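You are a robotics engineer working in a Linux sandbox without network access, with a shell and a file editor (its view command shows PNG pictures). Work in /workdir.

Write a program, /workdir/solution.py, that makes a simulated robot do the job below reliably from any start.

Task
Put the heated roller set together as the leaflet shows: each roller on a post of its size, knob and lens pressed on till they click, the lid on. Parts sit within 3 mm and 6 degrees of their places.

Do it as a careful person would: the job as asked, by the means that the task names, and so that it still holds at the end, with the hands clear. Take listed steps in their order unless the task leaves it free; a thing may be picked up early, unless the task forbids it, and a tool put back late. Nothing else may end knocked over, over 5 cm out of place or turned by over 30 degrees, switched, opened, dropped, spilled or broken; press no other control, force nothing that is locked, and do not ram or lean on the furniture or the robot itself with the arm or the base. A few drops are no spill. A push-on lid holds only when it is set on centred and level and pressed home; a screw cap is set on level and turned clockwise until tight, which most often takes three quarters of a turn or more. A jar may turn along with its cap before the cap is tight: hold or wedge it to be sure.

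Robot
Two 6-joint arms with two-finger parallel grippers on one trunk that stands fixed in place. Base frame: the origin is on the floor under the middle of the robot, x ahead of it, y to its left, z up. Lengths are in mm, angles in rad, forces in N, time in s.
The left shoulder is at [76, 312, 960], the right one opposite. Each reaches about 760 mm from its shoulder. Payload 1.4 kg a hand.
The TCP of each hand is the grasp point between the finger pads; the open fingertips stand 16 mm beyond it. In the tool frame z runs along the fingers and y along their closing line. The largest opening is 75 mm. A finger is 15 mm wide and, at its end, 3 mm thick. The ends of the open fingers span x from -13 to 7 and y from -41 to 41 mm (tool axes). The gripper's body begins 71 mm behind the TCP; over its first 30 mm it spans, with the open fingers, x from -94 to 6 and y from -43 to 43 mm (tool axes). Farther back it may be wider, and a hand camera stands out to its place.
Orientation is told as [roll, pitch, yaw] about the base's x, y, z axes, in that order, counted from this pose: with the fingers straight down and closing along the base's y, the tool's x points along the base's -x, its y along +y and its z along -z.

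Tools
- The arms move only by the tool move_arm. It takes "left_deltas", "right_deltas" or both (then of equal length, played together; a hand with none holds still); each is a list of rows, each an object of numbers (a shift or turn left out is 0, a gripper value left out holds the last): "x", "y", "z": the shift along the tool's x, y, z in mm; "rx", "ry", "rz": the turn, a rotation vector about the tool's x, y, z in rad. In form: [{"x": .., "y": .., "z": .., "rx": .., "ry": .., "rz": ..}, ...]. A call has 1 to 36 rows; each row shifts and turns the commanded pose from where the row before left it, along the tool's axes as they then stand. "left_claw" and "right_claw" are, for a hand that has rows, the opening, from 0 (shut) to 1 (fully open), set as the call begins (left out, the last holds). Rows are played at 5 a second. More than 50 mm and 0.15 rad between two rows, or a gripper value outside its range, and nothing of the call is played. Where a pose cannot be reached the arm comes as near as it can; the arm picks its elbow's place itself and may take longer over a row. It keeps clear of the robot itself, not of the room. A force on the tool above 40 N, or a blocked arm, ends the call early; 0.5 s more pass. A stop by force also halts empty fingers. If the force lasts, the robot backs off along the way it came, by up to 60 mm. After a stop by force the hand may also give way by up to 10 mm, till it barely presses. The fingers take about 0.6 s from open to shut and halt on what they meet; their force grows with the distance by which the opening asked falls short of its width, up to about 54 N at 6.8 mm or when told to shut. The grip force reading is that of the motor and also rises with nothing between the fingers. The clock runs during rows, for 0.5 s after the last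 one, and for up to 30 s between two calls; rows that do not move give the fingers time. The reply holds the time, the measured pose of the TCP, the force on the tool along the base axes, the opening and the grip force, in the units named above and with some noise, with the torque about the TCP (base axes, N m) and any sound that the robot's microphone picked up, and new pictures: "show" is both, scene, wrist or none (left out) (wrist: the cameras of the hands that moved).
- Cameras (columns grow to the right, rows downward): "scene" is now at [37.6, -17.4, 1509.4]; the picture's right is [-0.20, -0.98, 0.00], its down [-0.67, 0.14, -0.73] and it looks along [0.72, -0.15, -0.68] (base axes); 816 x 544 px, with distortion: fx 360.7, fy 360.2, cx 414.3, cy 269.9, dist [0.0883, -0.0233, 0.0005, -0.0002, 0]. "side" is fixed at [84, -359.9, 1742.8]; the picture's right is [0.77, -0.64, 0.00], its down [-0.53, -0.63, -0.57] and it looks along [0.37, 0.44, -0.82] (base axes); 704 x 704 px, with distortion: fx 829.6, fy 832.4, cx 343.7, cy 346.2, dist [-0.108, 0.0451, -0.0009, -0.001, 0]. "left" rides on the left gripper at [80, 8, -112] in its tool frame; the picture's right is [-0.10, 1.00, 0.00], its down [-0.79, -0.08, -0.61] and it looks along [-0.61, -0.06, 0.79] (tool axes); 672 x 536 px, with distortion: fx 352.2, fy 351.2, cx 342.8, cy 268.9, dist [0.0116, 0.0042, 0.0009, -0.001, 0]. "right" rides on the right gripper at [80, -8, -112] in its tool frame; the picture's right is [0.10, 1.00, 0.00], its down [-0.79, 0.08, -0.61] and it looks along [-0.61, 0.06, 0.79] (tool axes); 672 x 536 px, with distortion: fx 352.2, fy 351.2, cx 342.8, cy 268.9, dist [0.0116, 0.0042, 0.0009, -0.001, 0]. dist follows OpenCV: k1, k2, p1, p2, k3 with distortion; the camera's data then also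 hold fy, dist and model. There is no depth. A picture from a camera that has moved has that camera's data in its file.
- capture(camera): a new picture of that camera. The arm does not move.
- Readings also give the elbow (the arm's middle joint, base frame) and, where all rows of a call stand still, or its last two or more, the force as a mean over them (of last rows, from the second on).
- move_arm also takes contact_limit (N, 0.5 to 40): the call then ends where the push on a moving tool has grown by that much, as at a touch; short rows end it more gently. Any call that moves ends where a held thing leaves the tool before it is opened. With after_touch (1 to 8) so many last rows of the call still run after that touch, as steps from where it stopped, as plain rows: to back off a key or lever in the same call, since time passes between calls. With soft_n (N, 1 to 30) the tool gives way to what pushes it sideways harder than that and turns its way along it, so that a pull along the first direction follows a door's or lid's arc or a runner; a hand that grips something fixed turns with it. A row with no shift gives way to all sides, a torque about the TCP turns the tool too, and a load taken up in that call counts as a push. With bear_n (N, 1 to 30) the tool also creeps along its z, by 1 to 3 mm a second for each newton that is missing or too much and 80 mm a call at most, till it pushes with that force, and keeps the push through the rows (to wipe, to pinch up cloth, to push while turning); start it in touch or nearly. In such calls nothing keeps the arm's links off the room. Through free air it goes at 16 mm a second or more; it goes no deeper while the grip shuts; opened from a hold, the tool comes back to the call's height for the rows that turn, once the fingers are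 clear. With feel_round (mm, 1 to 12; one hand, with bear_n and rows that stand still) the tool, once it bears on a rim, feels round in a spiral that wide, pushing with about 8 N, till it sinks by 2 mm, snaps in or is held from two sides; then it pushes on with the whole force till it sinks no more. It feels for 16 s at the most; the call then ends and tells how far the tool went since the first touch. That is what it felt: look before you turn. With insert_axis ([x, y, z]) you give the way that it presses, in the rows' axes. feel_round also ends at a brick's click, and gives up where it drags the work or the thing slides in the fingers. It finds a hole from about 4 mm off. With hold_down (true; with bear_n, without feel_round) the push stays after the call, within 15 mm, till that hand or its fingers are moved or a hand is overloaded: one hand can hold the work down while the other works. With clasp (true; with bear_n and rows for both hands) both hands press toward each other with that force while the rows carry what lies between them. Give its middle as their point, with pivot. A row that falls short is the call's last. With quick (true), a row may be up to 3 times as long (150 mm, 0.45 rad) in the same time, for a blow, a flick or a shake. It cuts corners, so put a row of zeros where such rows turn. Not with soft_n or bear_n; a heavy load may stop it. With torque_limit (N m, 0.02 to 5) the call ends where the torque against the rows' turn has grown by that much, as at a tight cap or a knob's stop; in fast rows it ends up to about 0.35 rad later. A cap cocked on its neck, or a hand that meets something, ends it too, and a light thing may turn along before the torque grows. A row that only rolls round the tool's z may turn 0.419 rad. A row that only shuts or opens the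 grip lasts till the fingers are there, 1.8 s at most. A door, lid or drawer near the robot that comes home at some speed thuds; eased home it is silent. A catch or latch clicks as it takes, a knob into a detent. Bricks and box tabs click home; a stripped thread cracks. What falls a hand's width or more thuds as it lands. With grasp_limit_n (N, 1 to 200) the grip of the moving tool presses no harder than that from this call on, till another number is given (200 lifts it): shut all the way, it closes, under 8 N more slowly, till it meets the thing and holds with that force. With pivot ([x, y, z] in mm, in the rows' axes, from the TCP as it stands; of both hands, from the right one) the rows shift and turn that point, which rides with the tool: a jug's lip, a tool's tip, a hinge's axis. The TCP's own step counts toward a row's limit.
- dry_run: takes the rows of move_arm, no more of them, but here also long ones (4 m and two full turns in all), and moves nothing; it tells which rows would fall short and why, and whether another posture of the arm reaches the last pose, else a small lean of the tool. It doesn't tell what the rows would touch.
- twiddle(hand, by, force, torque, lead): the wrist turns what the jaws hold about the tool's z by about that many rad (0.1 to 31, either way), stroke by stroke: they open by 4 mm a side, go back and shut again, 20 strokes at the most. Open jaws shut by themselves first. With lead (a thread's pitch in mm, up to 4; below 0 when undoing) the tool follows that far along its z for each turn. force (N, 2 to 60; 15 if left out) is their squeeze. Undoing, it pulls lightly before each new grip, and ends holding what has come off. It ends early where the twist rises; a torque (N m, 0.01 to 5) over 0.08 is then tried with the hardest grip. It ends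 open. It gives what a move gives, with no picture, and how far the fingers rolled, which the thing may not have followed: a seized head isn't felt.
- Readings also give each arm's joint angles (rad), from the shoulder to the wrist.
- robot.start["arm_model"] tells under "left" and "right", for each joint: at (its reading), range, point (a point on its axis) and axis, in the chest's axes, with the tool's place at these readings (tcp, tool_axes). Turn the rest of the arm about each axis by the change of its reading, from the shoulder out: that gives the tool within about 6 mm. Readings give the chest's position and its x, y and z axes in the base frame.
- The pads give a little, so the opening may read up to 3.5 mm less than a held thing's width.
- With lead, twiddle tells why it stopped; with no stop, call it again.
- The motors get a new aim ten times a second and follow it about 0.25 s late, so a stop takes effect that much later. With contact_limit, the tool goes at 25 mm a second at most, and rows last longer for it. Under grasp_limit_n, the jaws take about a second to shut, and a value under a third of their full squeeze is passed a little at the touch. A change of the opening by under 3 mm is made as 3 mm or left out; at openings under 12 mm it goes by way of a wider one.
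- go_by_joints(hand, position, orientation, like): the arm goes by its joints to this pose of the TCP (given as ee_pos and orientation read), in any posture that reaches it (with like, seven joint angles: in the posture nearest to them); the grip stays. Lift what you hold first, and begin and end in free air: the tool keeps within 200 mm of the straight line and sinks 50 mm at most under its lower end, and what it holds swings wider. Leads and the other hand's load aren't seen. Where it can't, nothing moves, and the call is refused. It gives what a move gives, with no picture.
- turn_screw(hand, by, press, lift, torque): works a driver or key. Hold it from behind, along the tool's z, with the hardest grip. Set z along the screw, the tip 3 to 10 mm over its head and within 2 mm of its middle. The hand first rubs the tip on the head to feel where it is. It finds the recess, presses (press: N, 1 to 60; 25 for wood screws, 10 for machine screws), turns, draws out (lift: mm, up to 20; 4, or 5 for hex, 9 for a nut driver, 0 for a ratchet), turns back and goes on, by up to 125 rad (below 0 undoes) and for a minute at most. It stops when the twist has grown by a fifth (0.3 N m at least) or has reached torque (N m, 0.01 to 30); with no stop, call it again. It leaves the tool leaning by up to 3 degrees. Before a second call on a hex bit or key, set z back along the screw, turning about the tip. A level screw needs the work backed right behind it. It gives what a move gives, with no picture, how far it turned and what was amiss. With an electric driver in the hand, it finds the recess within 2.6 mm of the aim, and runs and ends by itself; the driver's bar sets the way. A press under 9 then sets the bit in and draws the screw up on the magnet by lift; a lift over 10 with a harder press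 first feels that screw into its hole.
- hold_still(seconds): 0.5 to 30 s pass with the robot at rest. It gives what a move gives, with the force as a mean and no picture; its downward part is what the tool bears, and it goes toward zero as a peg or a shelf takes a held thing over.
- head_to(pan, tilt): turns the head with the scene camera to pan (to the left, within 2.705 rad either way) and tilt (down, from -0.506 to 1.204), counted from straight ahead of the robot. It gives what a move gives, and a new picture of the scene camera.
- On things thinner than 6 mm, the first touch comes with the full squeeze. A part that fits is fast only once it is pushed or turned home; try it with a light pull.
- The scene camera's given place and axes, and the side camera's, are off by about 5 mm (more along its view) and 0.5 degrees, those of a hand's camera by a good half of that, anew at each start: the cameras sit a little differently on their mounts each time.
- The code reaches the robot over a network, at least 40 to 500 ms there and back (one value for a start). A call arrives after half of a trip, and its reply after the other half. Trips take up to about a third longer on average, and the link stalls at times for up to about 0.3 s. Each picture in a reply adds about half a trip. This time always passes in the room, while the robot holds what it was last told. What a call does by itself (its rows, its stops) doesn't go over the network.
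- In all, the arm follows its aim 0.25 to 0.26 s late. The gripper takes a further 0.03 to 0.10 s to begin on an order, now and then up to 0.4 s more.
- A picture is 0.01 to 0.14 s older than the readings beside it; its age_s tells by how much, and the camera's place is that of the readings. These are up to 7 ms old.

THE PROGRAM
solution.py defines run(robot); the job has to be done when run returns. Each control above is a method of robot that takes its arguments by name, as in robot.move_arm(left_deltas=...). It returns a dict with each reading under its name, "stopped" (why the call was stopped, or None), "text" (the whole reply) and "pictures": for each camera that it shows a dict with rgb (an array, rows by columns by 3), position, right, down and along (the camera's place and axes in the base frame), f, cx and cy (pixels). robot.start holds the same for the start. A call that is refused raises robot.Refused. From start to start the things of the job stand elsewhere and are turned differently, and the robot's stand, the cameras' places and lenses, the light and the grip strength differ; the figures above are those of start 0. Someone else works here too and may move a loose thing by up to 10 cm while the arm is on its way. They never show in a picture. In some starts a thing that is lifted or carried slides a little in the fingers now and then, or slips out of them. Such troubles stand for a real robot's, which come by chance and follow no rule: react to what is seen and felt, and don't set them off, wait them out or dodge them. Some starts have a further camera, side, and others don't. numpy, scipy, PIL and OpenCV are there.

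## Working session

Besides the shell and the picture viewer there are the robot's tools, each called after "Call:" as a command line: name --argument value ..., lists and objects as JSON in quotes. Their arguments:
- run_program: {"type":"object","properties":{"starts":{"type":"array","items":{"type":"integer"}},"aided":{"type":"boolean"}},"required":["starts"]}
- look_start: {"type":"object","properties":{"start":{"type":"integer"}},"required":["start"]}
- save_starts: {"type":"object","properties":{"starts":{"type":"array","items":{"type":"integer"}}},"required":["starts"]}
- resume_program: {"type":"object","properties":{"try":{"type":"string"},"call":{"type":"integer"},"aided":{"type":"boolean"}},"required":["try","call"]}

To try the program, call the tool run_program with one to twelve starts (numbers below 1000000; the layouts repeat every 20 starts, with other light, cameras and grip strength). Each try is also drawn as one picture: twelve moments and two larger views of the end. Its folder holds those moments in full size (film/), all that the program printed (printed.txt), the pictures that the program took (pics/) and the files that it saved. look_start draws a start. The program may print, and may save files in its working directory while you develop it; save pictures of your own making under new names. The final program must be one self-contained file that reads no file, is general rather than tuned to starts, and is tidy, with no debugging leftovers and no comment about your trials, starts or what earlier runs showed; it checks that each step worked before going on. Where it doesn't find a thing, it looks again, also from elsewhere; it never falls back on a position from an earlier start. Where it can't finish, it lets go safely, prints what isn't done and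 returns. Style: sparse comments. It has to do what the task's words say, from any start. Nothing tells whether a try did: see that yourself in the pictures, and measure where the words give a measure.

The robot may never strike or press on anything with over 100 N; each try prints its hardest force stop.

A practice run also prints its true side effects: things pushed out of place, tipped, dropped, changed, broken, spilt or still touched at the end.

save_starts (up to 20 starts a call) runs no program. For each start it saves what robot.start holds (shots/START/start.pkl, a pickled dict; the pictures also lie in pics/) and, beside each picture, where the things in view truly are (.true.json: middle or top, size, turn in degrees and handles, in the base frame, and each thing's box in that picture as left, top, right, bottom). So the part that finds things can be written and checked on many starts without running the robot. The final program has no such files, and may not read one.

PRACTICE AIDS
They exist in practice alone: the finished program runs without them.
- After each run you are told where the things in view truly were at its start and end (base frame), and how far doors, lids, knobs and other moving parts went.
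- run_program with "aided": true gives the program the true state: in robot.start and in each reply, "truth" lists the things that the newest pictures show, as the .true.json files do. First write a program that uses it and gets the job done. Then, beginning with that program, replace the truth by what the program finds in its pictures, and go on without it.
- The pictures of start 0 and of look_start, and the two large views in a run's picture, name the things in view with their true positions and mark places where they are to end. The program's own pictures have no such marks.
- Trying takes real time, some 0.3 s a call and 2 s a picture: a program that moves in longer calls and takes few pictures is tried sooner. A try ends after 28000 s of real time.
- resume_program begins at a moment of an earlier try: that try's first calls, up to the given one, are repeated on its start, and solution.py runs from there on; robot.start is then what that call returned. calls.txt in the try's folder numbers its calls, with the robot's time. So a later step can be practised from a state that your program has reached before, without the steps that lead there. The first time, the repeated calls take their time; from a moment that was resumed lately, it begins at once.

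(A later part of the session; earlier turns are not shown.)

```bash
cd /workdir; cat src/g_moves.py
```

```text
class Mover(Bench):
    """Looking, and moving a hand without touching anything. Poses here are the true ones."""

    def look(self, hand):
        reply = hand.play([], 1, show='wrist')
        for each in self.hands:
            each.read(reply)
            each.drift()
        view = View(reply['pictures'][hand.side], hand.camera)
        if self.heater.known:
            self.take_in(view)
            self.notice(view)
            dev_look(self, hand, view, reply)  #dev
        return view

    def notice(self, view):
        """Finds anew what has been moved on the table, if the rest of the picture fits."""
        gone = [part for part in self.world.missing() if part in self.parts and part.parent is self.table]
        count, share = self.world.tally([thing for thing in self.obstacles() if thing not in gone])
        for part in gone if count > 40 and share > .6 else ():
            before = part.at  #dev
            self.find(part, view)
            print('     notice', part.name, part.at - before)  #dev

    def sees(self, thing, least=.35):
        count, share = self.world.tally([thing])
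        return count * share >= 8 and share >= least

    def gaps(self, hand, T, opening, but=None):
        """The room between the hand at T and the table, and each thing on it."""
        points = place(T, hand.points(opening))
        gaps = [self.gap(points, [thing]).min() for thing in self.obstacles(but)]
        return vec(points[:, 2].min() - self.table.at[2] + 3, *gaps)

    def hidden(self, hand, T, part, foot):
        """How far other parts reach into the sight of a part at foot, for the hand at T."""
        line = np.linspace(place(T, hand.camera.T[:3, 3]), foot + UP * 10, 25)
        others = [thing for thing in self.obstacles(part) if thing is not self.heater]
        return max(part.half[0] - self.gap(line, others).min(), 0) * part.round

    def safe_height(self, hand, goal):
        """How high the tool has to pass on its way to the goal."""
        points = hand.points(hand.opening)
        if hand.load:
            points = np.vstack([points, place(hand.load.T, hand.load.skin)])
        first, height = hand.tool.pose, -np.inf
        boxes = [place(thing.pose, solid.corners) for thing in self.obstacles() for solid in thing.solids]
        boxes = [(box.min(0) - 15, box.max(0) + 15) for box in boxes]
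        for share in np.linspace(0, 1, int(apart(first, goal)[0] / 25) + 3):
            T = between(first, goal, share)
            cloud = place(T, points)
            for low, high in boxes:
                over = ((cloud[:, :2] > low[:2]) & (cloud[:, :2] < high[:2])).all(1)
                if over.any():
                    height = max(height, T[2, 3] + high[2] + 3 - cloud[over, 2].min())
        return height

    def travel(self, hand, goal, **options):
        """Up, across and down; by way of the hand's home if it has to turn far."""
        if goal is not hand.home and apart(hand.tool.pose, goal)[1] > 85 * DEG:
            self.travel(hand, hand.home)
        height = self.safe_height(hand, goal)
        ways = [shifted(T, UP * (height - T[2, 3])) for T in (hand.tool.pose, goal) if T[2, 3] < height - 1]
        hand.move(*[hand.aim(T) for T in (*ways, goal)], **options)

    def rise(self, hand, height):
        hand.move(shifted(hand.reading, UP * height), step=10)

    def other(self, hand):
        return self.hands[hand is self.left]

    def park(self, hand):
        if apart(hand.tool.pose, hand.home)[0] > 60:
            self.travel(hand, hand.home)

    def vantage(self, hand, point, distance, slope, aside, clear=4 * DEG):
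        """The tool's pose from which its camera sees the point so far clear of the fingers; None if out of reach."""
        azimuth = hand.bearing(point) + aside
        R = tool_axes(max(58 * DEG + clear - slope, 0), azimuth)
        for far in distance + np.arange(0, 130, 20):
            eye = point - far * vec(np.cos(slope) * np.cos(azimuth), np.cos(slope) * np.sin(azimuth), -np.sin(slope))
            T = pose(eye - R @ hand.camera.T[:3, 3], R)
            if hand.bend(hand.aim(T)) > .8 and self.gaps(hand, T, 75).min() > 25 and T[2, 3] > self.table.at[2] + 125:
                return T

    def lookouts(self, part=None, foot=None):
        """Hands and poses to look from: first those with the best sight of a part's place, then all over the bench."""
        if part and self.within_reach(foot):
            views = [(hand, self.vantage(hand, foot + UP * 25, 270, slope * DEG, aside * DEG))
                     for slope, aside in ((45, 0), (45, 25), (45, -25), (35, 0), (35, 40), (35, -40))
                     for hand in sorted(self.hands, key=lambda hand: norm(hand.pivots[1] - foot))]
            views = [view for view in views if view[1] is not None]
            yield from sorted(views, key=lambda view: self.hidden(*view, part, foot))[:4]
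        for x, y, lean, azimuth in ((370, 130, 24, -12), (270, 130, 0, -12), (350, 400, 24, 20), (450, 130, 35, -25)):
            for hand in self.hands:
                yield hand, pose((x, y * hand.outward, 1010), tool_axes(lean * DEG, azimuth * DEG * hand.outward))

    def visit(self, hand, T):
        self.park(self.other(hand))
        self.travel(hand, T, **hand.claw(75))
        return self.look(hand)

    def close_in(self, hand, frame, goal, within, twist=None):
        """Brings a frame that rides with the hand to its goal, going by the readings."""
        for step in range(5):
            miss, angle = goal() - frame.at, twist and twist()
            miss[2] *= abs(miss[2]) > 1.5 * within + .5
            if max(norm(miss), 90 * abs(angle or 0)) < within or norm(miss) > 6 and step > 2:
                break
            if norm(miss) > 6:
                hand.move(upright(frame.at + miss, angle or 0) @ pose(-frame.at) @ hand.reading, step=8)
            else:
                hand.nudge(frame.at, miss, angle)

    def align(self, hand, eye, frame, goal, within, twist=None):
        """Looks and corrects till a frame that rides with the hand stands over its goal."""
        for left in range(5, -1, -1):
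            miss = goal() - frame.at
            print('    align', -miss, twist and round(twist() / DEG, 1))  #dev
            if max(norm(miss[:2]), 90 * abs(twist()) if twist else 0) < within * (1 if left > 2 else 1.7):
                return
            if left:
                self.close_in(hand, frame, goal, within * .8, twist)
                self.look(eye)
        raise Trouble(f'the {hand.side} hand could not be lined up')


# How a hand may lean against a part's axis. With the first ones the part can stand, with the others only lie.
LEANS = np.r_[16:61:4, 75, 90, 105, 120, 132, -48, -60, -75, -90, -105, -120] * DEG
STANDING = abs(LEANS - 38 * DEG) < 25 * DEG
HANDLING = 2.5  # what it costs to take a part up once more


class Planner(Mover):
    """Chooses the hand for a part and how it leans. A part keeps its lean in the hand from start to end."""

    def tilt(self, T, lean):
        return lean - np.sign(lean) * np.pi / 2 * lies(T)

    def hold(self, part, T, lean, azimuth):
        """The tool's pose with the pads round the part at T."""
        R = tool_axes(self.tilt(T, lean), azimuth if part.spins(T) else azimuth + half_turn(heading(T) - azimuth))
        height = part.grip[0] if lean in LEANS[STANDING] else part.height / 2
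        depth = max(part.grip[1], (19 - part.half[0]) * lies(T))
        return pose(place(T, UP * height) - R[:, 2] * depth, R)

    def asides(self, part, T, lean, straight):
        """How far aside from the straight way a hand may come to the part at T."""
        if lies(T):
            return [2 * half_turn((heading(T) + np.pi * (lean < 0) - straight) / 2)] * int(abs(lean) > 45 * DEG)
        if lean not in LEANS[STANDING]:
            return []
        if part.round:
            return vec(0, 10, -10, 20, -20, 30, -30, 45, -45, 60, -60) * DEG
        return [half_turn(heading(T) - straight)]

    def holds(self, hand, part, T, opening):
        """For each lean: what the best hold on the part at T costs, and its azimuth."""
        straight = hand.bearing(T[:3, 3])
        table = np.full((len(LEANS), 2), np.inf)
        for row, lean in zip(table, LEANS):
            for aside in self.asides(part, T, lean, straight):
                goal = self.hold(part, T, lean, straight + aside)
                if abs(aside) >= row[0]:
                    break
                bend = min(hand.bend(hand.aim(shifted(goal, UP * z))) for z in (0, max(part.stops[0], 50)))
                if not bend:
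                    if aside == 0:
                        break
                    continue
                gaps = self.gaps(hand, goal, opening, part)
                cost = abs(aside) + 3 * max(.95 - bend, 0) + .04 * (np.maximum(8 - gaps, 0) ** 2).sum()
                cost += .1 * self.hidden(hand, shifted(goal, UP * part.stops[0]), part, T[:3, 3])
                if gaps.min() > 0 and cost < row[0]:
                    row[:] = cost, straight + aside
        table[:, 0] += 2 * (self.tilt(T, LEANS) - 24 * DEG) ** 2
        if not part.round:  # fingers that lie too flat get no firm hold on the lid's handle
            table[LEANS > 54 * DEG, 0] += 3 * HANDLING
        for failed, lean in self.failures:
            table[:, 0] += .6 * (failed is hand) * (abs(LEANS - lean) < 6 * DEG)
        return table

    def spots(self, part, *hands, beyond=-12, room=35):
        """Free places on the table, among those where things have stood; the handiest first."""
        hull = ConvexHull(self.footprints)
        points = grid(400, 15) + (*self.footprints.mean(0), self.table.at[2])
        points = points[(points[:, :2] @ hull.equations[:, :2].T + hull.equations[:, 2]).max(1) < beyond]
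        foot = part.skin[part.skin[:, 2] < 3] + UP * 10
        for point in sorted(points, key=lambda point: sum(norm(point - hand.pivots[1]) ** 2 for hand in hands)):
            T = upright(point, np.mean([hand.bearing(point) for hand in (hands[0], *hands)]))
            if self.gap(place(T, foot), self.obstacles(part)).min() > (room if part.round else 15):
                yield T

    def beds(self, part, *hands):
        """Places to lay a fallen part on: crosswise before one hand, which can then raise it, or in line for both."""
        for spot in itertools.islice(self.spots(part, *hands, beyond=30), 0, 12, 5):
            for aside in (0, 180) if hands[1:] else (-105, -90, 90, 105):
                yield spot @ pose(R=turn(UP * aside * DEG)) @ part.on_side

    def plan(self, part):
        """The first leg of the best way to the seat: the lean, the azimuths at both ends, the hand, and the
        spot if the leg ends on the table."""
        places = [part.pose, self.seat(part)]
        holds = lambda T, opening=part.wide: [self.holds(hand, part, T, opening) for hand in self.hands]
        table = np.array([holds(places[0]), holds(places[1], min(part.width + 7, 75))])
        taker = self.hands[table[1, :, :, 0].min(1).argmin()]
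        giver = self.hands[table[0, :, :, 0][:, STANDING].min(1).argmin()]
        stages = [[], itertools.islice(self.spots(part, taker, giver), 0, 18, 3)]
        if lies(part.pose) and table[0].min() < np.inf:
            stages += [self.beds(part, *hands) for hands in ([self.left], [self.right], self.hands)]
        for stage, spots in enumerate(stages):
            for spot in spots:
                places, table = places + [spot], np.vstack([table, [holds(spot)]])
            legs = table[:, None, ..., 0] + table[..., 0] + HANDLING
            rest = np.where(np.arange(len(places)) == 1, 0, np.inf)
            for _ in range(4):
                rest = np.minimum(rest, (legs.min((2, 3)) + rest).min(1))
            if rest[0] < (np.inf if stage else table[:2, ..., 0].min((1, 2)).sum() + 2 * HANDLING):
                break
        else:
            raise Trouble(f'no hand can take the {part.name} to its place')
        end, k, lean = np.unravel_index((legs[0] + rest[:, None, None]).argmin(), legs[0].shape)
        print('plan', part.name, self.hands[k].side, round(rest[0], 1), vec(LEANS[lean], *table[[0, end], k, lean, 1]) / DEG, end > 1 and (places[end][:3, 3], round(heading(places[end]) / DEG)))  #dev
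        return LEANS[lean], *table[[0, end], k, lean, 1], self.hands[k], places[end] if end > 1 else None
```

```bash
cd /workdir; cat src/h_job.py
```

```text
class Job(Planner):
    def survey(self):
        """Finds the heater and the parts, and lets each hand see how it truly lies."""
        for count, (hand, T) in enumerate(self.lookouts(), 1):
            view = self.visit(hand, T)
            if self.heater.known or self.find_heater(view):
                for part in self.parts:
                    part.known or self.find(part, view)
                if count >= 2 and all(part.known for part in self.parts):
                    break
        if not self.heater.known:
            raise Trouble('the heater was not found')
        self.footprints = np.vstack([place(thing.pose, thing.solids[0].corners) for thing in self.obstacles()])[:, :2]
        print('found', [(part.name[:3], part.at.round().tolist()) for part in self.parts if part.known], self.heater.at)  #dev

    def search(self, part):
        """Looks for a part from one place after another, till a second view bears out the first."""
        foot = vec(*part.at[:2], self.table.at[2] + DECK * (part.parent is self.heater))
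        for hand, T in self.lookouts(part, foot):
            view = self.visit(hand, T)
            if self.sees(part, .5):
                break
            if not part.known or part in self.world.missing():
                part.known = False
                self.find(part, view, fallen=True)
        if not part.known:
            raise Trouble(f'the {part.name} was not found')

    def confirm(self, part, view, planned):
        """Makes sure that a part still stands where the plan has it."""
        if not self.sees(part):
            part.known = False
            self.find(part, view)
        if not part.known or apart(part.pose, planned)[0] > 15:
            raise Trouble(f'the {part.name} is not where it was')

    def pick(self, hand, part, lean, azimuth):
        planned = part.pose
        goal = lambda z=0: shifted(self.hold(part, part.pose, lean, azimuth), UP * z)
        twist = None if part.spins(planned) else lambda: half_turn(heading(part.pose) - heading(hand.tool.pose))
        over = place(planned, part.skin)[:, 2].max() + 24 - goal()[2, 3]
        self.park(self.other(hand))
        self.travel(hand, goal(over + 22), **hand.claw(part.wide))
        self.confirm(part, self.look(hand), planned)
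        if self.gaps(hand, goal(), part.wide, part).min() < -2:
            raise Trouble(f'something is in the way of the {part.name}')
        hand.move(hand.aim(goal(over)), step=10)
        self.confirm(part, self.look(hand), planned)
        self.align(hand, hand, hand.tool, lambda: goal(over)[:3, 3], min((part.wide - part.width) / 2.5 + .1, 6), twist)
        hand.move(hand.aim(goal()), step=8)
        self.close_in(hand, hand.tool, lambda: goal()[:3, 3], min(.8 + part.height / 40, 2), twist)
        print('    grasp miss', hand.tool.at - goal()[:3, 3])  #dev
        if norm(hand.tool.at - goal()[:3, 3]) > 7:
            raise Trouble(f'the fingers do not get round the {part.name}')
        hand.grip(0)
        print('    opening', hand.opening)  #dev
        if not hand.grips(part):
            hand.grip(part.wide)
            raise Trouble(f'the {part.name} is not in the grip')
        self.world.loosen(part, spread((1.2, 1.2, .3), 1))
        self.look(hand)
        self.world.attach(part, hand.tool)
        self.world.loosen(part, spread(.3, .5))
        hand.load = part

    def carry_pose(self, hand, T, azimuth):
        """The tool's pose at which its load is at T."""
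        part = hand.load
        R = T[:3, :3] @ part.T[:3, :3].T
        spin = azimuth - heading(R)
        if not lies(T):
            R = turn(UP * (spin if part.round else spin - half_turn(spin))) @ R
        return pose(T[:3, 3] - R @ part.T[:3, 3], R)

    def touch_down(self, hand, T, azimuth):
        """Tells whether the load has come to rest at T."""
        hand.move(hand.aim(self.carry_pose(hand, shifted(T, -4 * UP), azimuth)), step=6, learn=False)
        hand.push(-5 * UP)
        off = hand.load.at - T[:3, 3]
        print('    down', off, hand.load.pose[:2, 2] * 57, hand.force)  #dev
        return norm(off[:2]) < 5.5 and off[2] < 3.3

    def threaded(self, hand, T, azimuth):
        """Lets a roller down a little way first, so that it bears only lightly if it has missed its post."""
        hand.move(hand.aim(self.carry_pose(hand, shifted(T, UP * (POST - 15)), azimuth)), step=6, learn=False)
        off = hand.load.at - T[:3, 3]
        print('    threaded', off)  #dev
        return norm(off[:2]) < 6 and off[2] < POST - 6

    def line_up(self, hand, eye, T, azimuth):
        """Brings the load to T, just over an edge, and dips it past that edge."""
        part = hand.load
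        for z in (6, 0) if part.at[2] > T()[2, 3] + 10 else (0,):
            hand.move(hand.aim(self.carry_pose(hand, shifted(T(), UP * z), azimuth)), step=8)
        self.close_in(hand, part, lambda: T()[:3, 3], 2.5, self.twist(part))
        self.look(eye)
        count, share = self.world.tally(self.assembly())
        if count >= 14 and share < .25:
            raise Trouble('the heater is not where it was')
        self.align(hand, eye, part, lambda: T()[:3, 3], part.play, self.twist(part))
        hand.nudge(part.at, T()[:3, 3] - UP * 8 - part.at)
        aside = (T()[:3, 3] - part.at) * (1, 1, 0)
        print('    dipped', part.at - T()[:3, 3])  #dev
        if norm(aside) > 1.3 * part.play:
            hand.nudge(part.at, aside)

    def insert(self, hand, eye, azimuth):
        """Lowers the load into its seat; anew and a little nearer or farther if it comes to rest on an edge."""
        part, stops = hand.load, hand.load.stops
        for ahead in (0, 0, 1.5, -1.5, 3, -3):
            at = lambda z: shifted(self.seat(part), turn(UP * azimuth) @ (ahead, 0, z))
            for z in stops:
                self.line_up(hand, eye, lambda: at(z), azimuth)
            stops = stops[-1:]
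            if stops[0] < POST or self.threaded(hand, at(0), azimuth):
                down = self.touch_down(hand, self.seat(part), azimuth)
                if down if part.round else self.centre(hand, eye):
                    return
            hand.relax()
            self.rise(hand, max(at(stops[0])[2, 3] - part.at[2], 0))
            self.world.loosen(part, spread(.7, 1.5))
        raise Trouble(f'the {part.name} does not go in')

    def twist(self, part):
        return None if part.round else lambda: half_turn(heading(self.heater.pose) - heading(part.pose))

    def centre(self, hand, eye):
        """The rim leaves the lid some room, so it is lifted a little, lined up and set down again."""
        lid = hand.load
        corners = lid.solids[0].corners[lid.solids[0].corners[:, 2] < .1]
        for within in (1.3, 1.3, 1.7, 2):
            self.look(eye)
            print('    corners', place(inv(self.seat(lid)) @ lid.pose, corners)[:, 2].max())  #dev
            if place(inv(self.seat(lid)) @ lid.pose, corners)[:, 2].max() > RIM - 1.5:
                break
            if self.seated(lid, within):
                return True
            hand.relax()
            self.align(hand, eye, lid, lambda: place(self.seat(lid), UP * 3), 1, self.twist(lid))
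            hand.nudge(lid.at, place(self.seat(lid), -3 * UP) - lid.at)
        return False

    def watch(self, eye, point):
        """The lid blinds the hand that holds it, so the other one looks on."""
        for aside in (10, 0, -10):
            T = self.vantage(eye, point + UP * 45, 400, 32 * DEG, aside * DEG * -eye.outward, 12 * DEG)
            if T is not None:
                return self.travel(eye, T, **eye.claw(75))
        raise Trouble('the heater cannot be watched')

    def open_up(self, hand, part):
        """Takes the push off, and opens the fingers as far as there is room."""
        hand.relax()
        hand.load = None
        openings = np.linspace(part.wide, min(part.width + 7, 75), 4)
        hand.grip(next((o for o in openings if self.gaps(hand, hand.tool.pose, o, part).min() > 2), openings[-1]))

    def press(self, part):
        """Presses a part home with the shut fingertips. They come down on a slant, so that the part tips
        towards the robot if at all, and rock it upright till it clicks."""
        ways = [(cost + 3 * lean, lean, azimuth, hand) for hand in self.hands
                for lean, (cost, azimuth) in zip(LEANS, self.holds(hand, part, shifted(part.pose, UP * 10), 0))]
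        cost, lean, azimuth, hand = min(ways, key=lambda way: way[0])
        if cost == np.inf:
            raise Trouble(f'no hand can press the {part.name}')
        self.way = hand, lean
        print('plan press', hand.side, lean / DEG, azimuth / DEG)  #dev
        R, ahead = tool_axes(lean, azimuth), turn(UP * azimuth)
        slant = ahead @ (.3, 0, 1)
        goal = lambda z: pose(part.at + UP * part.height + slant * z - R @ (5, 0, 16), R)
        self.park(self.other(hand))
        self.travel(hand, goal(25), **hand.claw(0))
        self.look(hand)
        hand.move(hand.aim(goal(8)), step=8)
        self.close_in(hand, hand.tool, lambda: goal(8)[:3, 3], 2.5)
        self.look(hand)
        self.align(hand, hand, hand.tool, lambda: goal(8)[:3, 3], 1.2)
        for z in (0, -3):
            hand.nudge(hand.tool.at, slant * min(goal(z)[2, 3] - hand.tool.at[2], 0))
        for force in ((0, 0, -5), (-1, 0, -17), (2, 0, -20), (4, 0, -20), (1, 3, -22), (1, -3, -22), (0, 0, -26)):
            if not hand.snapped:
                hand.push(ahead @ force)
                print('    press', -force[2], hand.force, hand.snapped, hand.tool.at - goal(0)[:3, 3])  #dev
        hand.relax()
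        self.rise(hand, 35)
        self.world.loosen(part, spread(1, 2))
        self.check(hand, part)
        if not hand.snapped:
            raise Trouble(f'the {part.name} has not clicked')

    def seated(self, part, within=2.4):
        """The seats of the round parts leave them no room to lie aside, so only the lid has to be centred.
        The knob and the lens are too small to be measured closely; their click tells the rest."""
        T = inv(self.seat(part)) @ part.pose
        off = T[:3, 3]
        print('    seated?', off, T[:2, 2] * 57, round(half_turn(heading(T)) / DEG, 1), self.world.seen.get(part))  #dev
        centred = norm(off[:2]) < 4 if part.round else norm(off[:2]) < within and abs(half_turn(heading(T))) < 3 * DEG
        high, tilt = (3.6, 8) if part.clicks else (2.7, 5)
        return centred and abs(off[2]) < high and T[2, 2] > np.cos(tilt * DEG)

    def pass_on(self, hand, part, spot, azimuth):
        """Puts the load down on the table."""
        world, spot = self.world, inv(self.table.pose) @ spot
        self.park(self.other(hand))
        self.travel(hand, self.carry_pose(hand, shifted(self.table.pose @ spot, UP * 18), azimuth))
        self.look(hand)
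        self.touch_down(hand, self.table.pose @ spot, azimuth)
        self.open_up(hand, part)
        world.attach(part, self.table)
        world.loosen(part, spread(1, 3))
        if not lies(spot):
            flat = upright(part.T[:3, 3] * (1, 1, 0), heading(part.T))
            world.tell(part, self.table, flat, spread((99, 99, .3), (.1, .1, 99)))
        self.rise(hand, 40)
        self.look(hand)

    def fit_in(self, hand, part, azimuth):
        world, eye = self.world, hand
        seat = self.seat(part)
        self.travel(hand, self.carry_pose(hand, shifted(seat, UP * (part.stops[0] + 16)), azimuth))
        if not part.round:
            eye = self.other(hand)
            self.watch(eye, seat[:3, 3])
        self.look(eye)
        self.insert(hand, eye, azimuth)
        self.open_up(hand, part)
        world.attach(part, self.heater)
        world.loosen(part, spread(1.5, 2))
        world.loosen(self.heater, spread((.7, .7, 0), UP * .3))
        part.offered = True
        self.rise(hand, 40)
        self.check(eye, part)

    def check(self, eye, part):
        """A part that isn't seen in its seat has to be looked for."""
        view = self.look(eye)
        if not (self.sees(part, .5) and self.seated(part)):
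            part.known = False
            self.find(part, view)

    def in_place(self, part):
        return part.known and part.parent is self.heater and self.seated(part)

    def advance(self, part):
        """One step towards having the part in its place."""
        if not part.known:
            return self.search(part)
        if self.in_place(part):
            return self.press(part)
        lean, here, there, hand, spot = self.plan(part)
        self.way = hand, lean
        self.pick(hand, part, lean, here)
        if spot is None:
            self.fit_in(hand, part, there)
        else:
            self.pass_on(hand, part, spot, there)

    def put_aside(self, hand):
        part, standing = hand.load, self.way[1] in LEANS[STANDING]
        for room in (35, 12):
            for T in self.spots(part, hand, room=room) if standing else self.beds(part, hand):
                goal = self.carry_pose(hand, T, heading(T))
                if hand.bend(hand.aim(goal)) and self.gaps(hand, goal, part.wide)[1:].min() > room / 4:
                    return self.pass_on(hand, part, T, heading(T))
        raise Trouble(f'there is no room for the {part.name}')

    def free_hands(self):
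        """Puts down what a hand still holds, and lifts the hands clear."""
        for hand in self.hands:
            if hand.load:
                self.put_aside(hand)
            elif self.table.at[2] and self.gaps(hand, hand.tool.pose, hand.opening).min() < 15:
                self.rise(hand, 45)

    def recover(self, part):
        """Clears the hands and looks at the heater. Every other time the part is looked for afresh."""
        self.failures.append(self.way)
        self.free_hands()
        if part.known:
            self.visit(*next(self.lookouts(part, self.seat(part)[:3, 3])))
            part.known = len(self.failures) % 2 == 1 and part not in self.world.missing()

    def finish(self, part):
        self.failures, self.way = [], (None, 0)
        self.left.snapped = self.right.snapped = False
        for _ in range(16):
            try:
                self.advance(part)
            except Trouble as trouble:
                if len(self.failures) > 5:
                    raise
                print(f'Trying again: {trouble}.')
                self.recover(part)
            if self.in_place(part) and (not part.clicks or self.left.snapped or self.right.snapped):
                doubt = spread((.6 * part.play, .6 * part.play, .4), (.5, .5, 99))
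                self.world.tell(part, self.heater, upright(part.seat, heading(part.T)), doubt)
                part.done = True
                return
        raise Trouble(f'the {part.name} could not be put in its place')

    def assemble(self):
        self.survey()
        for part in self.parts:
            self.finish(part)


def run(robot):
    job = Job(robot)
    try:
        job.assemble()
    except Exception as trouble:  # whatever it was, the hands still have to let go
        print(f'Stopped: {trouble}.')
    try:
        job.free_hands()
        for hand in job.hands:
            job.park(hand)
    except (Trouble, robot.Refused) as trouble:
        print(f'The hands could not be cleared: {trouble}.')
    left = [part.name for part in job.parts if not part.done]
    print('Not done: ' + ', '.join(left) + '.' if left else 'The roller set is put together.')
```

```bash
cd /workdir; cat src/f_bench.py src/c_shapes.py
```

```text
class Hand(Arm):
    """An arm with the frames of its tool, camera and fingers as they truly lie. The wrist's frame holds
    what the six joints' offsets and the mount make of the reading, the tool's the rest of the error."""
    REST = spread(2.5, .5)

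    def __init__(self, robot, side, world):
        self.world = world
        self.offsets, self.effect = Frame(world, doubt=vec(.8, 1, 1.2, 2, 2, 3) * DEG), 0
        self.wrist = Frame(world, doubt=spread(4, 1))
        self.tool = Frame(world, self.wrist, doubt=self.REST)
        self.fingers = [Frame(world, self.tool, solids=finger_shape(way)) for way in (-1, 1)]
        super().__init__(robot, side)
        mount = inv(self.reading) @ camera_pose(robot.start['pictures'][side])
        self.camera = Frame(world, self.tool, mount, spread(2.5, .3))
        self.pieces = [*self.fingers, Frame(world, self.tool, solids=palm_shape())]
        shapes = [piece.solids for piece in self.pieces]
        self.skins = [np.vstack([solid.skin(step) for solid, step in zip(solids, steps)]) for solids, steps in zip(
            [*shapes[:2], shapes[2] + camera_shape(*mount[:3, 3])], [(5, 10, 16), (5, 10, 16), (16, 25, 10, 14)])]
        self.looked, self.load = self.reading, None
        self.outward = np.sign(self.pivots[1][1])
        self.home = pose(self.pivots[1] * (1, 1, 0) + (210, 50 * self.outward, 1010), tool_axes(10 * DEG, 0))

    def read(self, reply):
        super().read(reply)
        self.wrist.base = self.reading
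        for finger, way in zip(self.fingers, (-1, 1)):
            finger.T = pose((0, way * self.opening / 2, 0))

    def play(self, *arguments, **options):
        reply = super().play(*arguments, **options)
        if self.load and not self.grips(self.load):
            part, self.load = self.load, None
            self.world.attach(part, None)
            part.known = False
            raise Trouble(f'the {part.name} has slipped out')
        return reply

    def grips(self, part):
        return part.width - 5.5 < self.opening < part.width + 3

    def points(self, opening):
        return np.vstack([skin + (0, way * opening / 2, 0) for skin, way in zip(self.skins, (-1, 1, 0))])

    def aim(self, T):
        """The reading at which the tool truly lies at T."""
        return T @ inv(self.tool.pose) @ self.reading

    def drift(self):
        """Carries the tool's error over to a new posture. On the way its load may have slid down."""
        far, angle = apart(self.reading, self.looked)
        way, world = far + 200 * angle, self.world
        effect = np.kron(np.eye(2), self.reading[:3, :3].T) @ self.forward(self.q)[1]
        world.follow(self.wrist, self.offsets, effect - self.effect)
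        kept = np.exp(-(way / 300) ** 2)
        world.follow(self.tool, self.tool, (kept - 1) * np.eye(6))
        world.loosen(self.tool, self.REST * np.sqrt(1 - kept ** 2) + spread(.3, .07) * min(way + .1, 16) ** .5)
        if self.load:
            world.loosen(self.load, spread(UP * min(far / 40, 3), 0))
        self.looked, self.effect = self.reading, effect


class Part(Frame):
    """grip: the height on the part, and how far along the pads it lies. stops: the heights over its seat at
    which it is lined up, to within play; the last lies 5 mm over the edge that it has to pass."""

    def __init__(self, world, name, solids, seat, width, grip, stops, play, clicks=False):
        super().__init__(world, solids=solids, name=name)
        self.seat, self.width, self.grip, self.stops, self.play = seat, width, grip, stops, play
        self.clicks = clicks
        self.known = self.offered = self.done = False
        corners = np.vstack([solid.corners for solid in solids])
        self.height, self.half = corners[:, 2].max(), abs(corners[:, :2]).max(0)
        self.round = abs(self.half[0] - self.half[1]) < 1
        self.wide = min(width + 22, 75)
        self.on_side = pose((-self.height / 2, 0, self.half[0]), turn((0, np.pi / 2, 0)))
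        self.skin = np.vstack([solid.skin(max(6, solid.radius / 8)) for solid in solids])

    def spins(self, T):
        """Whether at T it is the same from all sides."""
        return self.round and not lies(T)


def grid(span, step):
    line = np.arange(-(span // step), span // step + 1) * step
    return np.stack(np.meshgrid(line, line, [0.]), -1).reshape(-1, 3)


class Bench:
    """What stands where, as the cameras tell it."""

    def __init__(self, robot):
        self.robot = robot
        world = self.world = World()
        self.hands = self.left, self.right = [Hand(robot, side, world) for side in ('left', 'right')]
        self.table = Frame(world)
        self.heater = Frame(world, solids=heater_shape(), name='heater')
        self.heater.known = False
        self.parts = [Part(world, size + ' roller', roller_shape(size), vec(x, SIZES[size][6], DECK),
                           2 * SIZES[size][1], (54, 2), [POST + 5], 2) for size in SIZES for x in POST_ROWS]
        self.parts += [Part(world, 'pin cup', cup_shape(), CUP_RING, 38, (38, 6), [14], 1.4),
                       Part(world, 'lens', lens_shape(), SOCKET, 13.5, (13, 12), [11], .9, True),
                       Part(world, 'knob', knob_shape(), SHAFT, 25.5, (12, 10), [15], 1, True),
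                       Part(world, 'lid', lid_shape(), LID_SEAT, 69, (83, 10), [72, RIM + 7], 1.3)]
        self.failures = []
        self.random = np.random.default_rng(0)

    def seat(self, part):
        return self.heater.pose @ pose(part.seat)

    def unseen(self, view):
        return [piece for hand in self.hands if hand.camera is not view.camera for piece in hand.pieces]

    def take_in(self, view):
        """Fits all to a picture. If that goes poorly, the camera, the heater or a load may lie farther off."""
        world, skip = self.world, self.unseen(view)
        start = world.save()
        world.fit(view, skip)
        found = lambda: np.prod(world.tally(world.things()))
        for change, group, least, poor, good in ((self.turn_camera, self.obstacles(), 14, .7, .45),
                                                 (self.jolt_camera, self.obstacles(), 70, .3, .6),
                                                 (self.move_heater, self.assembly(), 70, .3, .6),
                                                 (self.slide_load, self.loads(), 14, .87, .6)):
            count, share = world.tally(group)
            if count >= least and share < poor:
                first, before, seen = world.save(), found(), world.seen
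                world.restore(start)
                change(view)
                changed = world.save()
                world.fit(view, skip)
                if found() > before + 7 + .06 * count and world.tally(group)[1] > good:
                    print('     took', change.__name__, round(before), round(found()))  #dev
                    start = changed
                else:
                    world.restore(first)
                    world.seen = seen
        gone, seen = world.missing(), world.seen
        if gone:
            world.restore(start)
            world.fit(view, skip + gone)
            world.seen = {**seen, **world.seen}

    def scatter(self, view, things, T, doubt):
        """The move, in the axes T, that lays the things' colours best on the picture."""
        edges = Edges(view, things, [thing for thing in self.world.things() if thing not in things], 9).telling()
        best = np.eye(4)
        for scale, depth in ((2.5, 5), (.6, 3), (.2, 2)) * (len(edges.points) > 5):
            steps = self.random.uniform(-scale, scale, (1200, 6)) * doubt
            moves = np.tile(np.eye(4), (len(steps), 1, 1))
            moves[1:, :3, 3], moves[1:, :3, :3] = steps[1:, :3], Rotation.from_rotvec(steps[1:, 3:]).as_matrix()
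            best = best @ moves[view.likeness(edges, T @ best @ moves @ inv(T), depth).argmax()]
        return best

    def turn_camera(self, view):
        tool, world, cov = view.camera.parent, self.world, self.world.cov
        move = self.scatter(view, self.obstacles(), tool.pose, world.doubt(tool, self.heater) + spread(1.5, .5))
        world.tell(tool, self.heater, inv(self.heater.pose) @ tool.pose @ inv(move), spread(.1, .01))
        world.cov = cov

    def jolt_camera(self, view):
        self.world.loosen(view.camera.parent, spread(7, 1.5))
        self.turn_camera(view)

    def move_heater(self, view):
        move = self.scatter(view, self.assembly(), self.heater.pose, spread((40, 40, 0), UP * 4))
        self.heater.T = self.heater.T @ move
        self.world.loosen(self.heater, spread((5, 5, 0), UP * 3))

    def slide_load(self, view):
        for part in self.loads():
            part.T = self.scatter(view, [part], part.parent.pose, spread((3, 0, 3), (0, 5, 0))) @ part.T
            A = adjoint(inv(part.T))
            self.world.cov[part.slot, part.slot] += A * spread((2, .3, 2), (.5, 3, .5)) ** 2 @ A.T

    def loads(self):
        """The held parts that reach far enough out of the fingers to show how they lie."""
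        return [hand.load for hand in self.hands if hand.load and hand.load.height > 30]

    def obstacles(self, but=None):
        grounds = self.table, self.heater
        return [thing for thing in self.world.things() if thing.parent in grounds and thing is not but]

    def assembly(self):
        return [thing for thing in self.obstacles() if self.heater in (thing, thing.parent)]

    def find_heater(self, view):
        """Two of its ring marks give a guess at its place and height; the fit tells which guess holds."""
        world, eye = self.world, view.camera.at
        rings = [(size[0], vec(x, size[6], DECK), size[5] - 3) for size in SIZES.values() for x in POST_ROWS]
        rays = {colour: [ray / -ray[2] for ray in view.blobs(colour) if ray[2] < -.1] for colour, _, _ in rings}
        guesses = []
        for (one, a, _), (other, b, _) in itertools.combinations(rings, 2):
            for ra, rb in itertools.product(rays[one], rays[other]):
                drop = norm(b - a) / (norm(rb - ra) + 1e-9)
                if one != other and 90 < drop < 600:
                    T = upright((0, 0, 0), np.arctan2(*(rb - ra)[1::-1]) - np.arctan2(*(b - a)[1::-1]))
                    guesses.append(shifted(T, eye + drop * ra - place(T, a)))
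        if not guesses:
            return False
        guesses, score = np.array(guesses), 0
        around = np.array([turn(UP * k * np.pi / 4)[0] for k in range(8)])
        for colour, middle, radius in rings:
            for kind, r, weight in ((colour, radius, 1), ('white', radius + 10, .25)):
                points = np.einsum('mij,nj->mni', guesses[:, :3, :3], middle + r * around) + guesses[:, None, :3, 3]
                share = view.sample(cv2.GaussianBlur(view.share(kind), (0, 0), 2), view.project(points))
                score = score + weight * np.sqrt(share.mean(1))
        saved, best = world.save(), (.55, None)
        for T in guesses[np.argsort(-score)[:6]]:
            world.put(self.table, None, T, spread(40, UP * 10))
            world.put(self.heater, self.table, np.eye(4), 0)
            world.fit(view, self.unseen(view))
            count, share = world.seen.get(self.heater, (0, 0))
            if count > 40 and share > best[0]:
                best = share, world.save()
            world.restore(saved)
            if best[0] > .8:
                break
        world.restore(best[1] or saved)
        return self.heater.known

    def guesses(self, part, view, stance, yaws):
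        """Places on the table or the heater where a part's colour fits in this stance, the best first."""
        eye, others, found = view.camera.at, self.obstacles(part), []
        depth, middle = max(2.5, part.half[0] / 10), place(stance, UP * part.height / 2)[2]
        rays = view.blobs(part.solids[0].colour) if part.round else view.blobs('violet', 200)
        for ray, (ground, level) in itertools.product(rays, ((self.table, 0), (self.heater, DECK))):
            foot = eye + ray * (ground.at[2] + level + middle - eye[2]) / ray[2] - UP * middle
            if ray[2] > -.1 or not self.within_reach(foot):
                continue
            shifts = grid(1.4 * middle + 6, depth * 1.2)
            if level:
                shifts = shifts[self.gap(foot + shifts - UP * 6, [self.heater]) < 0]
            shifts = shifts[self.gap(foot + shifts + UP * (8 + part.half[0] * bool(level)), others) > part.half[0] - 4]
            moves = np.tile(np.eye(4), (len(shifts), 1, 1))
            moves[:, :3, 3] = shifts
            for yaw in yaws if len(moves) else ():
                part.parent, part.T = None, upright(foot, yaw * DEG) @ stance
                edges = Edges(view, [part], spacing=5 if part.round else 10).telling()
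                if len(edges.points) > 5:
                    score = view.likeness(edges, moves, depth) / max(len(edges.points), .7 * edges.whole)
                    found.append((score.max(), ground, inv(ground.pose) @ shifted(part.T, shifts[score.argmax()])))
        return [guess[1:] for guess in sorted(found, key=lambda guess: -guess[0]) if guess[0] > .2]

    def tries(self, part, view, fallen):
        """Where to try a part: in its seat, standing elsewhere, and lying either way round. With each
        come its doubt, and the share of its edges that is enough to try no further."""
        if part.offered:
            yield self.heater, pose(part.seat), spread(1, 1.5), .6
        for ground, T in self.guesses(part, view, np.eye(4), [0] if part.round else np.arange(-90, 90, 7.5))[:4]:
            yield ground, T, spread((5, 5, .5), 0 if part.round else UP * 6), .8
        if fallen and part.round:
            for ground, T in self.guesses(part, view, part.on_side, range(0, 360, 15))[:3]:
                for flip in (np.eye(4), pose(UP * part.height, np.diag([1, -1, -1]))):
                    yield ground, T @ flip, spread((.5, 4, 4), (8, 0, 0)), 1

    def find(self, part, view, fallen=False):
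        """Looks for a part. Edges that it takes from its twin don't count, and if it lies, an end has to show."""
        world, best = self.world, (0, None, self.world.seen)
        saved, others = world.save(), [thing for thing in world.things() if thing is not part]
        twins = [thing for thing in others if thing.name == part.name]
        twins_found = lambda *more: sum(np.prod(seen) for seen in world.match(view, twins, [*others, *more]).values())
        before = twins_found()
        for ground, T, doubt, enough in self.tries(part, view, fallen):
            world.put(part, ground, T, doubt)
            world.fit(view, others)
            count, share = world.tally([part])
            share = (count * share + twins_found(part) - before) / max(count, .4 * Edges(view, [part]).whole + 1)
            sideways = lies(T) and abs(unit(place(inv(part.pose), view.camera.at) - UP * part.height / 2)[2]) < .4
            print('      try', part.name, part.at, lies(T) and round(heading(part.pose) / DEG), count, round(share, 2)) if fallen else 0  #dev
            if count >= 10 and share > .6 and count * (share - .5) > best[0] and not sideways:
                best = count * (share - .5), world.save(), {**best[2], **world.seen}
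                if share > enough:
                    break
            world.restore(saved)
        world.restore(best[1] or saved)
        world.seen = best[2]
        return best[1] is not None

    def within_reach(self, point):
        return min(norm(point - hand.pivots[1]) for hand in self.hands) < 790

    def gap(self, points, things):
        """About how far each point is from the nearest of the things."""
        gaps = np.full(len(points), 60.)
        for thing in things:
            local = place(inv(thing.pose), points)
            for solid in thing.solids:
                near = np.linalg.norm(local - solid.middle, axis=1) < solid.radius + 60
                gaps[near] = np.minimum(gaps[near], solid.gap(local[near]))
        return gaps


class Solid:
    """A convex piece of a thing. Its colour tells how its outline shows in a picture."""

    def __init__(self, corners, colour=None):
        self.corners, self.colour = np.array(corners, float), colour
        hull = ConvexHull(self.corners)
        self.planes = np.unique(hull.equations.round(4), axis=0)
        face, corner = np.nonzero(hull.neighbors > np.arange(len(hull.neighbors))[:, None])
        sides = hull.equations[np.c_[face, hull.neighbors[face, corner]]]
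        ends = hull.simplices[face[:, None], (corner[:, None] + [1, 2]) % 3]
        sharp = (sides[:, 0, :3] * sides[:, 1, :3]).sum(1) < .9999
        self.sides, self.edges = sides[sharp], self.corners[ends[sharp]]
        self.middle = (self.corners.min(0) + self.corners.max(0)) / 2
        self.radius = np.linalg.norm(self.corners - self.middle, axis=1).max()

    def shows(self, eye):
        """A flat mark is lost when it is seen from the side."""
        flat = self.colour in HUES and np.ptp(self.corners[:, 2]) < 1
        return self.colour and not (flat and abs(unit(eye - self.middle)[2]) < .3)

    def outline(self, eye, step):
        """Points on the outline as seen from the eye, their tangents and their ways out."""
        facing = self.sides[..., :3] @ eye + self.sides[..., 3] > 0
        rim = facing[:, 0] != facing[:, 1]
        first, along = self.edges[rim, 0], self.edges[rim, 1] - self.edges[rim, 0]
        length = np.linalg.norm(along, axis=1)
        run = np.cumsum(length)
        marks = np.arange(step / 2, length.sum(), step)
        k = np.searchsorted(run, marks)
        points = first[k] + along[k] * (1 - (run[k] - marks) / length[k])[:, None]
        return points, unit(along[k]), unit(points - self.middle)

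    def hides(self, points, eye, margin):
        ray = points - eye
        share = np.clip(ray @ (self.middle - eye) / (ray * ray).sum(1), 0, 1)
        near = np.linalg.norm(eye + share[:, None] * ray - self.middle, axis=1) < self.radius + 2
        start = self.planes[:, :3] @ eye + self.planes[:, 3] - margin[near, None]
        slope = ray[near] @ self.planes[:, :3].T + 1e-12
        meet = -start / slope
        enter = np.where(slope < 0, meet, 0).max(1, initial=0)
        leave = np.where(slope > 0, meet, 1).min(1, initial=1)
        near[near] = (leave > enter) & (enter > 0)
        return near

    def gap(self, points):
        return (points @ self.planes[:, :3].T + self.planes[:, 3]).max(1)

    def skin(self, step):
        """Points all over the surface."""
        axes = [np.linspace(a, b, int((b - a) / step) + 2) for a, b in zip(self.corners.min(0), self.corners.max(0))]
        grid = np.stack(np.meshgrid(*axes), -1).reshape(-1, 3)
        gap = self.gap(grid)
        ridges = [np.linspace(a, b, int(norm(b - a) / step) + 2) for a, b in self.edges]
        return np.unique(np.vstack([grid[(gap < .1) & (gap > -step / 2)], *ridges]).round(1), axis=0)


def lathe(profile, colour=None, at=(0, 0, 0), sides=32):
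    angles = np.arange(sides) * 2 * np.pi / sides
    return Solid([vec(r * np.cos(a), r * np.sin(a), z) + at for r, z in profile for a in angles], colour)


def drum(radius, low, high, colour=None, at=(0, 0, 0)):
    return lathe([(radius, low), (radius, high)], colour, at)


def block(xs, ys, zs, colour=None, bevel=0., sunk=False):
    """A box with rounded edges; if sunk, those of its foot are sharp."""
    inner = [(a + bevel, b - bevel) for a, b in (sorted(xs), sorted(ys), (zs[0] - sunk * bevel, zs[1]))]
    ways = unit(vec(*itertools.product((0, 1), repeat=3))[1:]) * bevel
    corners = [vec(inner[0][i], inner[1][j], inner[2][k]) + way * (2 * vec(i, j, k) - 1)
               for i, j, k in itertools.product((0, 1), repeat=3) for way in ways]
    return Solid(np.maximum(corners, (-np.inf, -np.inf, zs[0])), colour)


# The set's measures. A thing's origin is the middle of its foot; the heater's x points away from its panel.
DECK, POST, RIM = 35.7, 49.8, 7.
SIZES = {  # colour; radius of flange, body, cap mark, post and ring mark; the posts' y
    'large': ('purple', 19.05, 18.15, 11.3, 11., 16.9, 68.),
    'medium': ('pink', 15.55, 14.7, 9.2, 8., 13.4, 18.),
    'small': ('teal', 12.5, 11.65, 7.3, 5.1, 10.3, -26.)}
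POST_ROWS = (46., -14.)
SOCKET, SHAFT, CUP_RING, LID_SEAT = vec(-65, 75, DECK), vec(-65, -60, DECK), vec(16, -70, DECK), vec(16, 0, DECK)


def heater_shape():
    solids = [block((-84, 84), (-110, 110), (0, DECK), None, 5), drum(10.4, 0, 5.8, 'black', SOCKET),
              lathe([(2.9, 0), (2.9, 7.3), (1.9, 9.8)], 'any', SHAFT), drum(22.9, 0, 8.7, None, CUP_RING),
              drum(23.2, 8.9, 9, 'bright', CUP_RING), drum(20.7, 8.9, 9, 'hollow', CUP_RING)]
    for colour, _, _, _, post, mark, y in SIZES.values():
        for x in POST_ROWS:
            solids += [drum(mark, 0, .1, colour, (x, y, DECK)),
                       lathe([(post, 0), (post, POST - 4.1), (post - 3, POST)], 'any', (x, y, DECK))]
    for way in (-1, 1):
        for xs, ys in ((way * vec(59.9, 62.2), (-105.2, 105.2)), (vec(-62.2, 62.2), way * vec(102.9, 105.2))):
            solids += [block(LID_SEAT[0] + xs, ys, DECK + vec(0, RIM - .1)),
                       block(LID_SEAT[0] + xs, ys, DECK + vec(RIM - .1, RIM), 'bright')]
    return solids


def roller_shape(size):
    colour, flange, body, mark = SIZES[size][:4]
    return [drum(body, 4.2, 57.6, colour), drum(mark, 62.7, 62.8, colour), drum(flange, 0, 4.2, 'white'),
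            lathe([(flange, 57.6), (flange, 61), (flange - 1.7, 62.7)], 'white')]


def cup_shape():
    return [lathe([(17.2, 0), (19, 2.6), (19, 45)], 'yellow'), drum(12, 45, 53)]


def knob_shape():
    return [lathe([(12.7, 0), (12.7, 16.1), (10.9, 17.9)], 'violet'), drum(4.4, -.1, 0, 'dark')]


def lens_shape():
    return [lathe([(6.8, 0), (6.8, 13.4), (6, 16.2), (4.1, 18.3), (1.5, 19.4)], 'red')]


def lid_shape():
    return [block((-56.6, 56.6), (-99.7, 99.7), (0, 71.8), 'tint', 3.5, True),
            block((-7.9, 7.9), (-34.6, 34.6), (71.8, 89.5), 'dark', 2.5)]


def finger_shape(side):
    """In tool axes, from the inner face."""
    cuts = [[(x, side * y, z) for x in (7, far) for y in (0, thick)]
            for z, far, thick in ((16, -4, 2.8), (-15.5, -32, 8.2), (-53, -62, 24.5))]
    return [Solid(cuts[0] + cuts[1], 'dark'), Solid(cuts[1] + cuts[2]), block((-70, 8), (0, side * 32), (-80, -53))]


def palm_shape():
    return [block((-94, 8), (-45, 45), (-101, -56)), block((-94, 15), (-45, 45), (-200, -101))]


def camera_shape(x, y, z):
    return [block((x - 12, x + 24), (y - 15, y + 15), (z - 26, z + 10), None, 12),
            block((15, x), (y - 7, y + 7), (z - 18, z))]
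```

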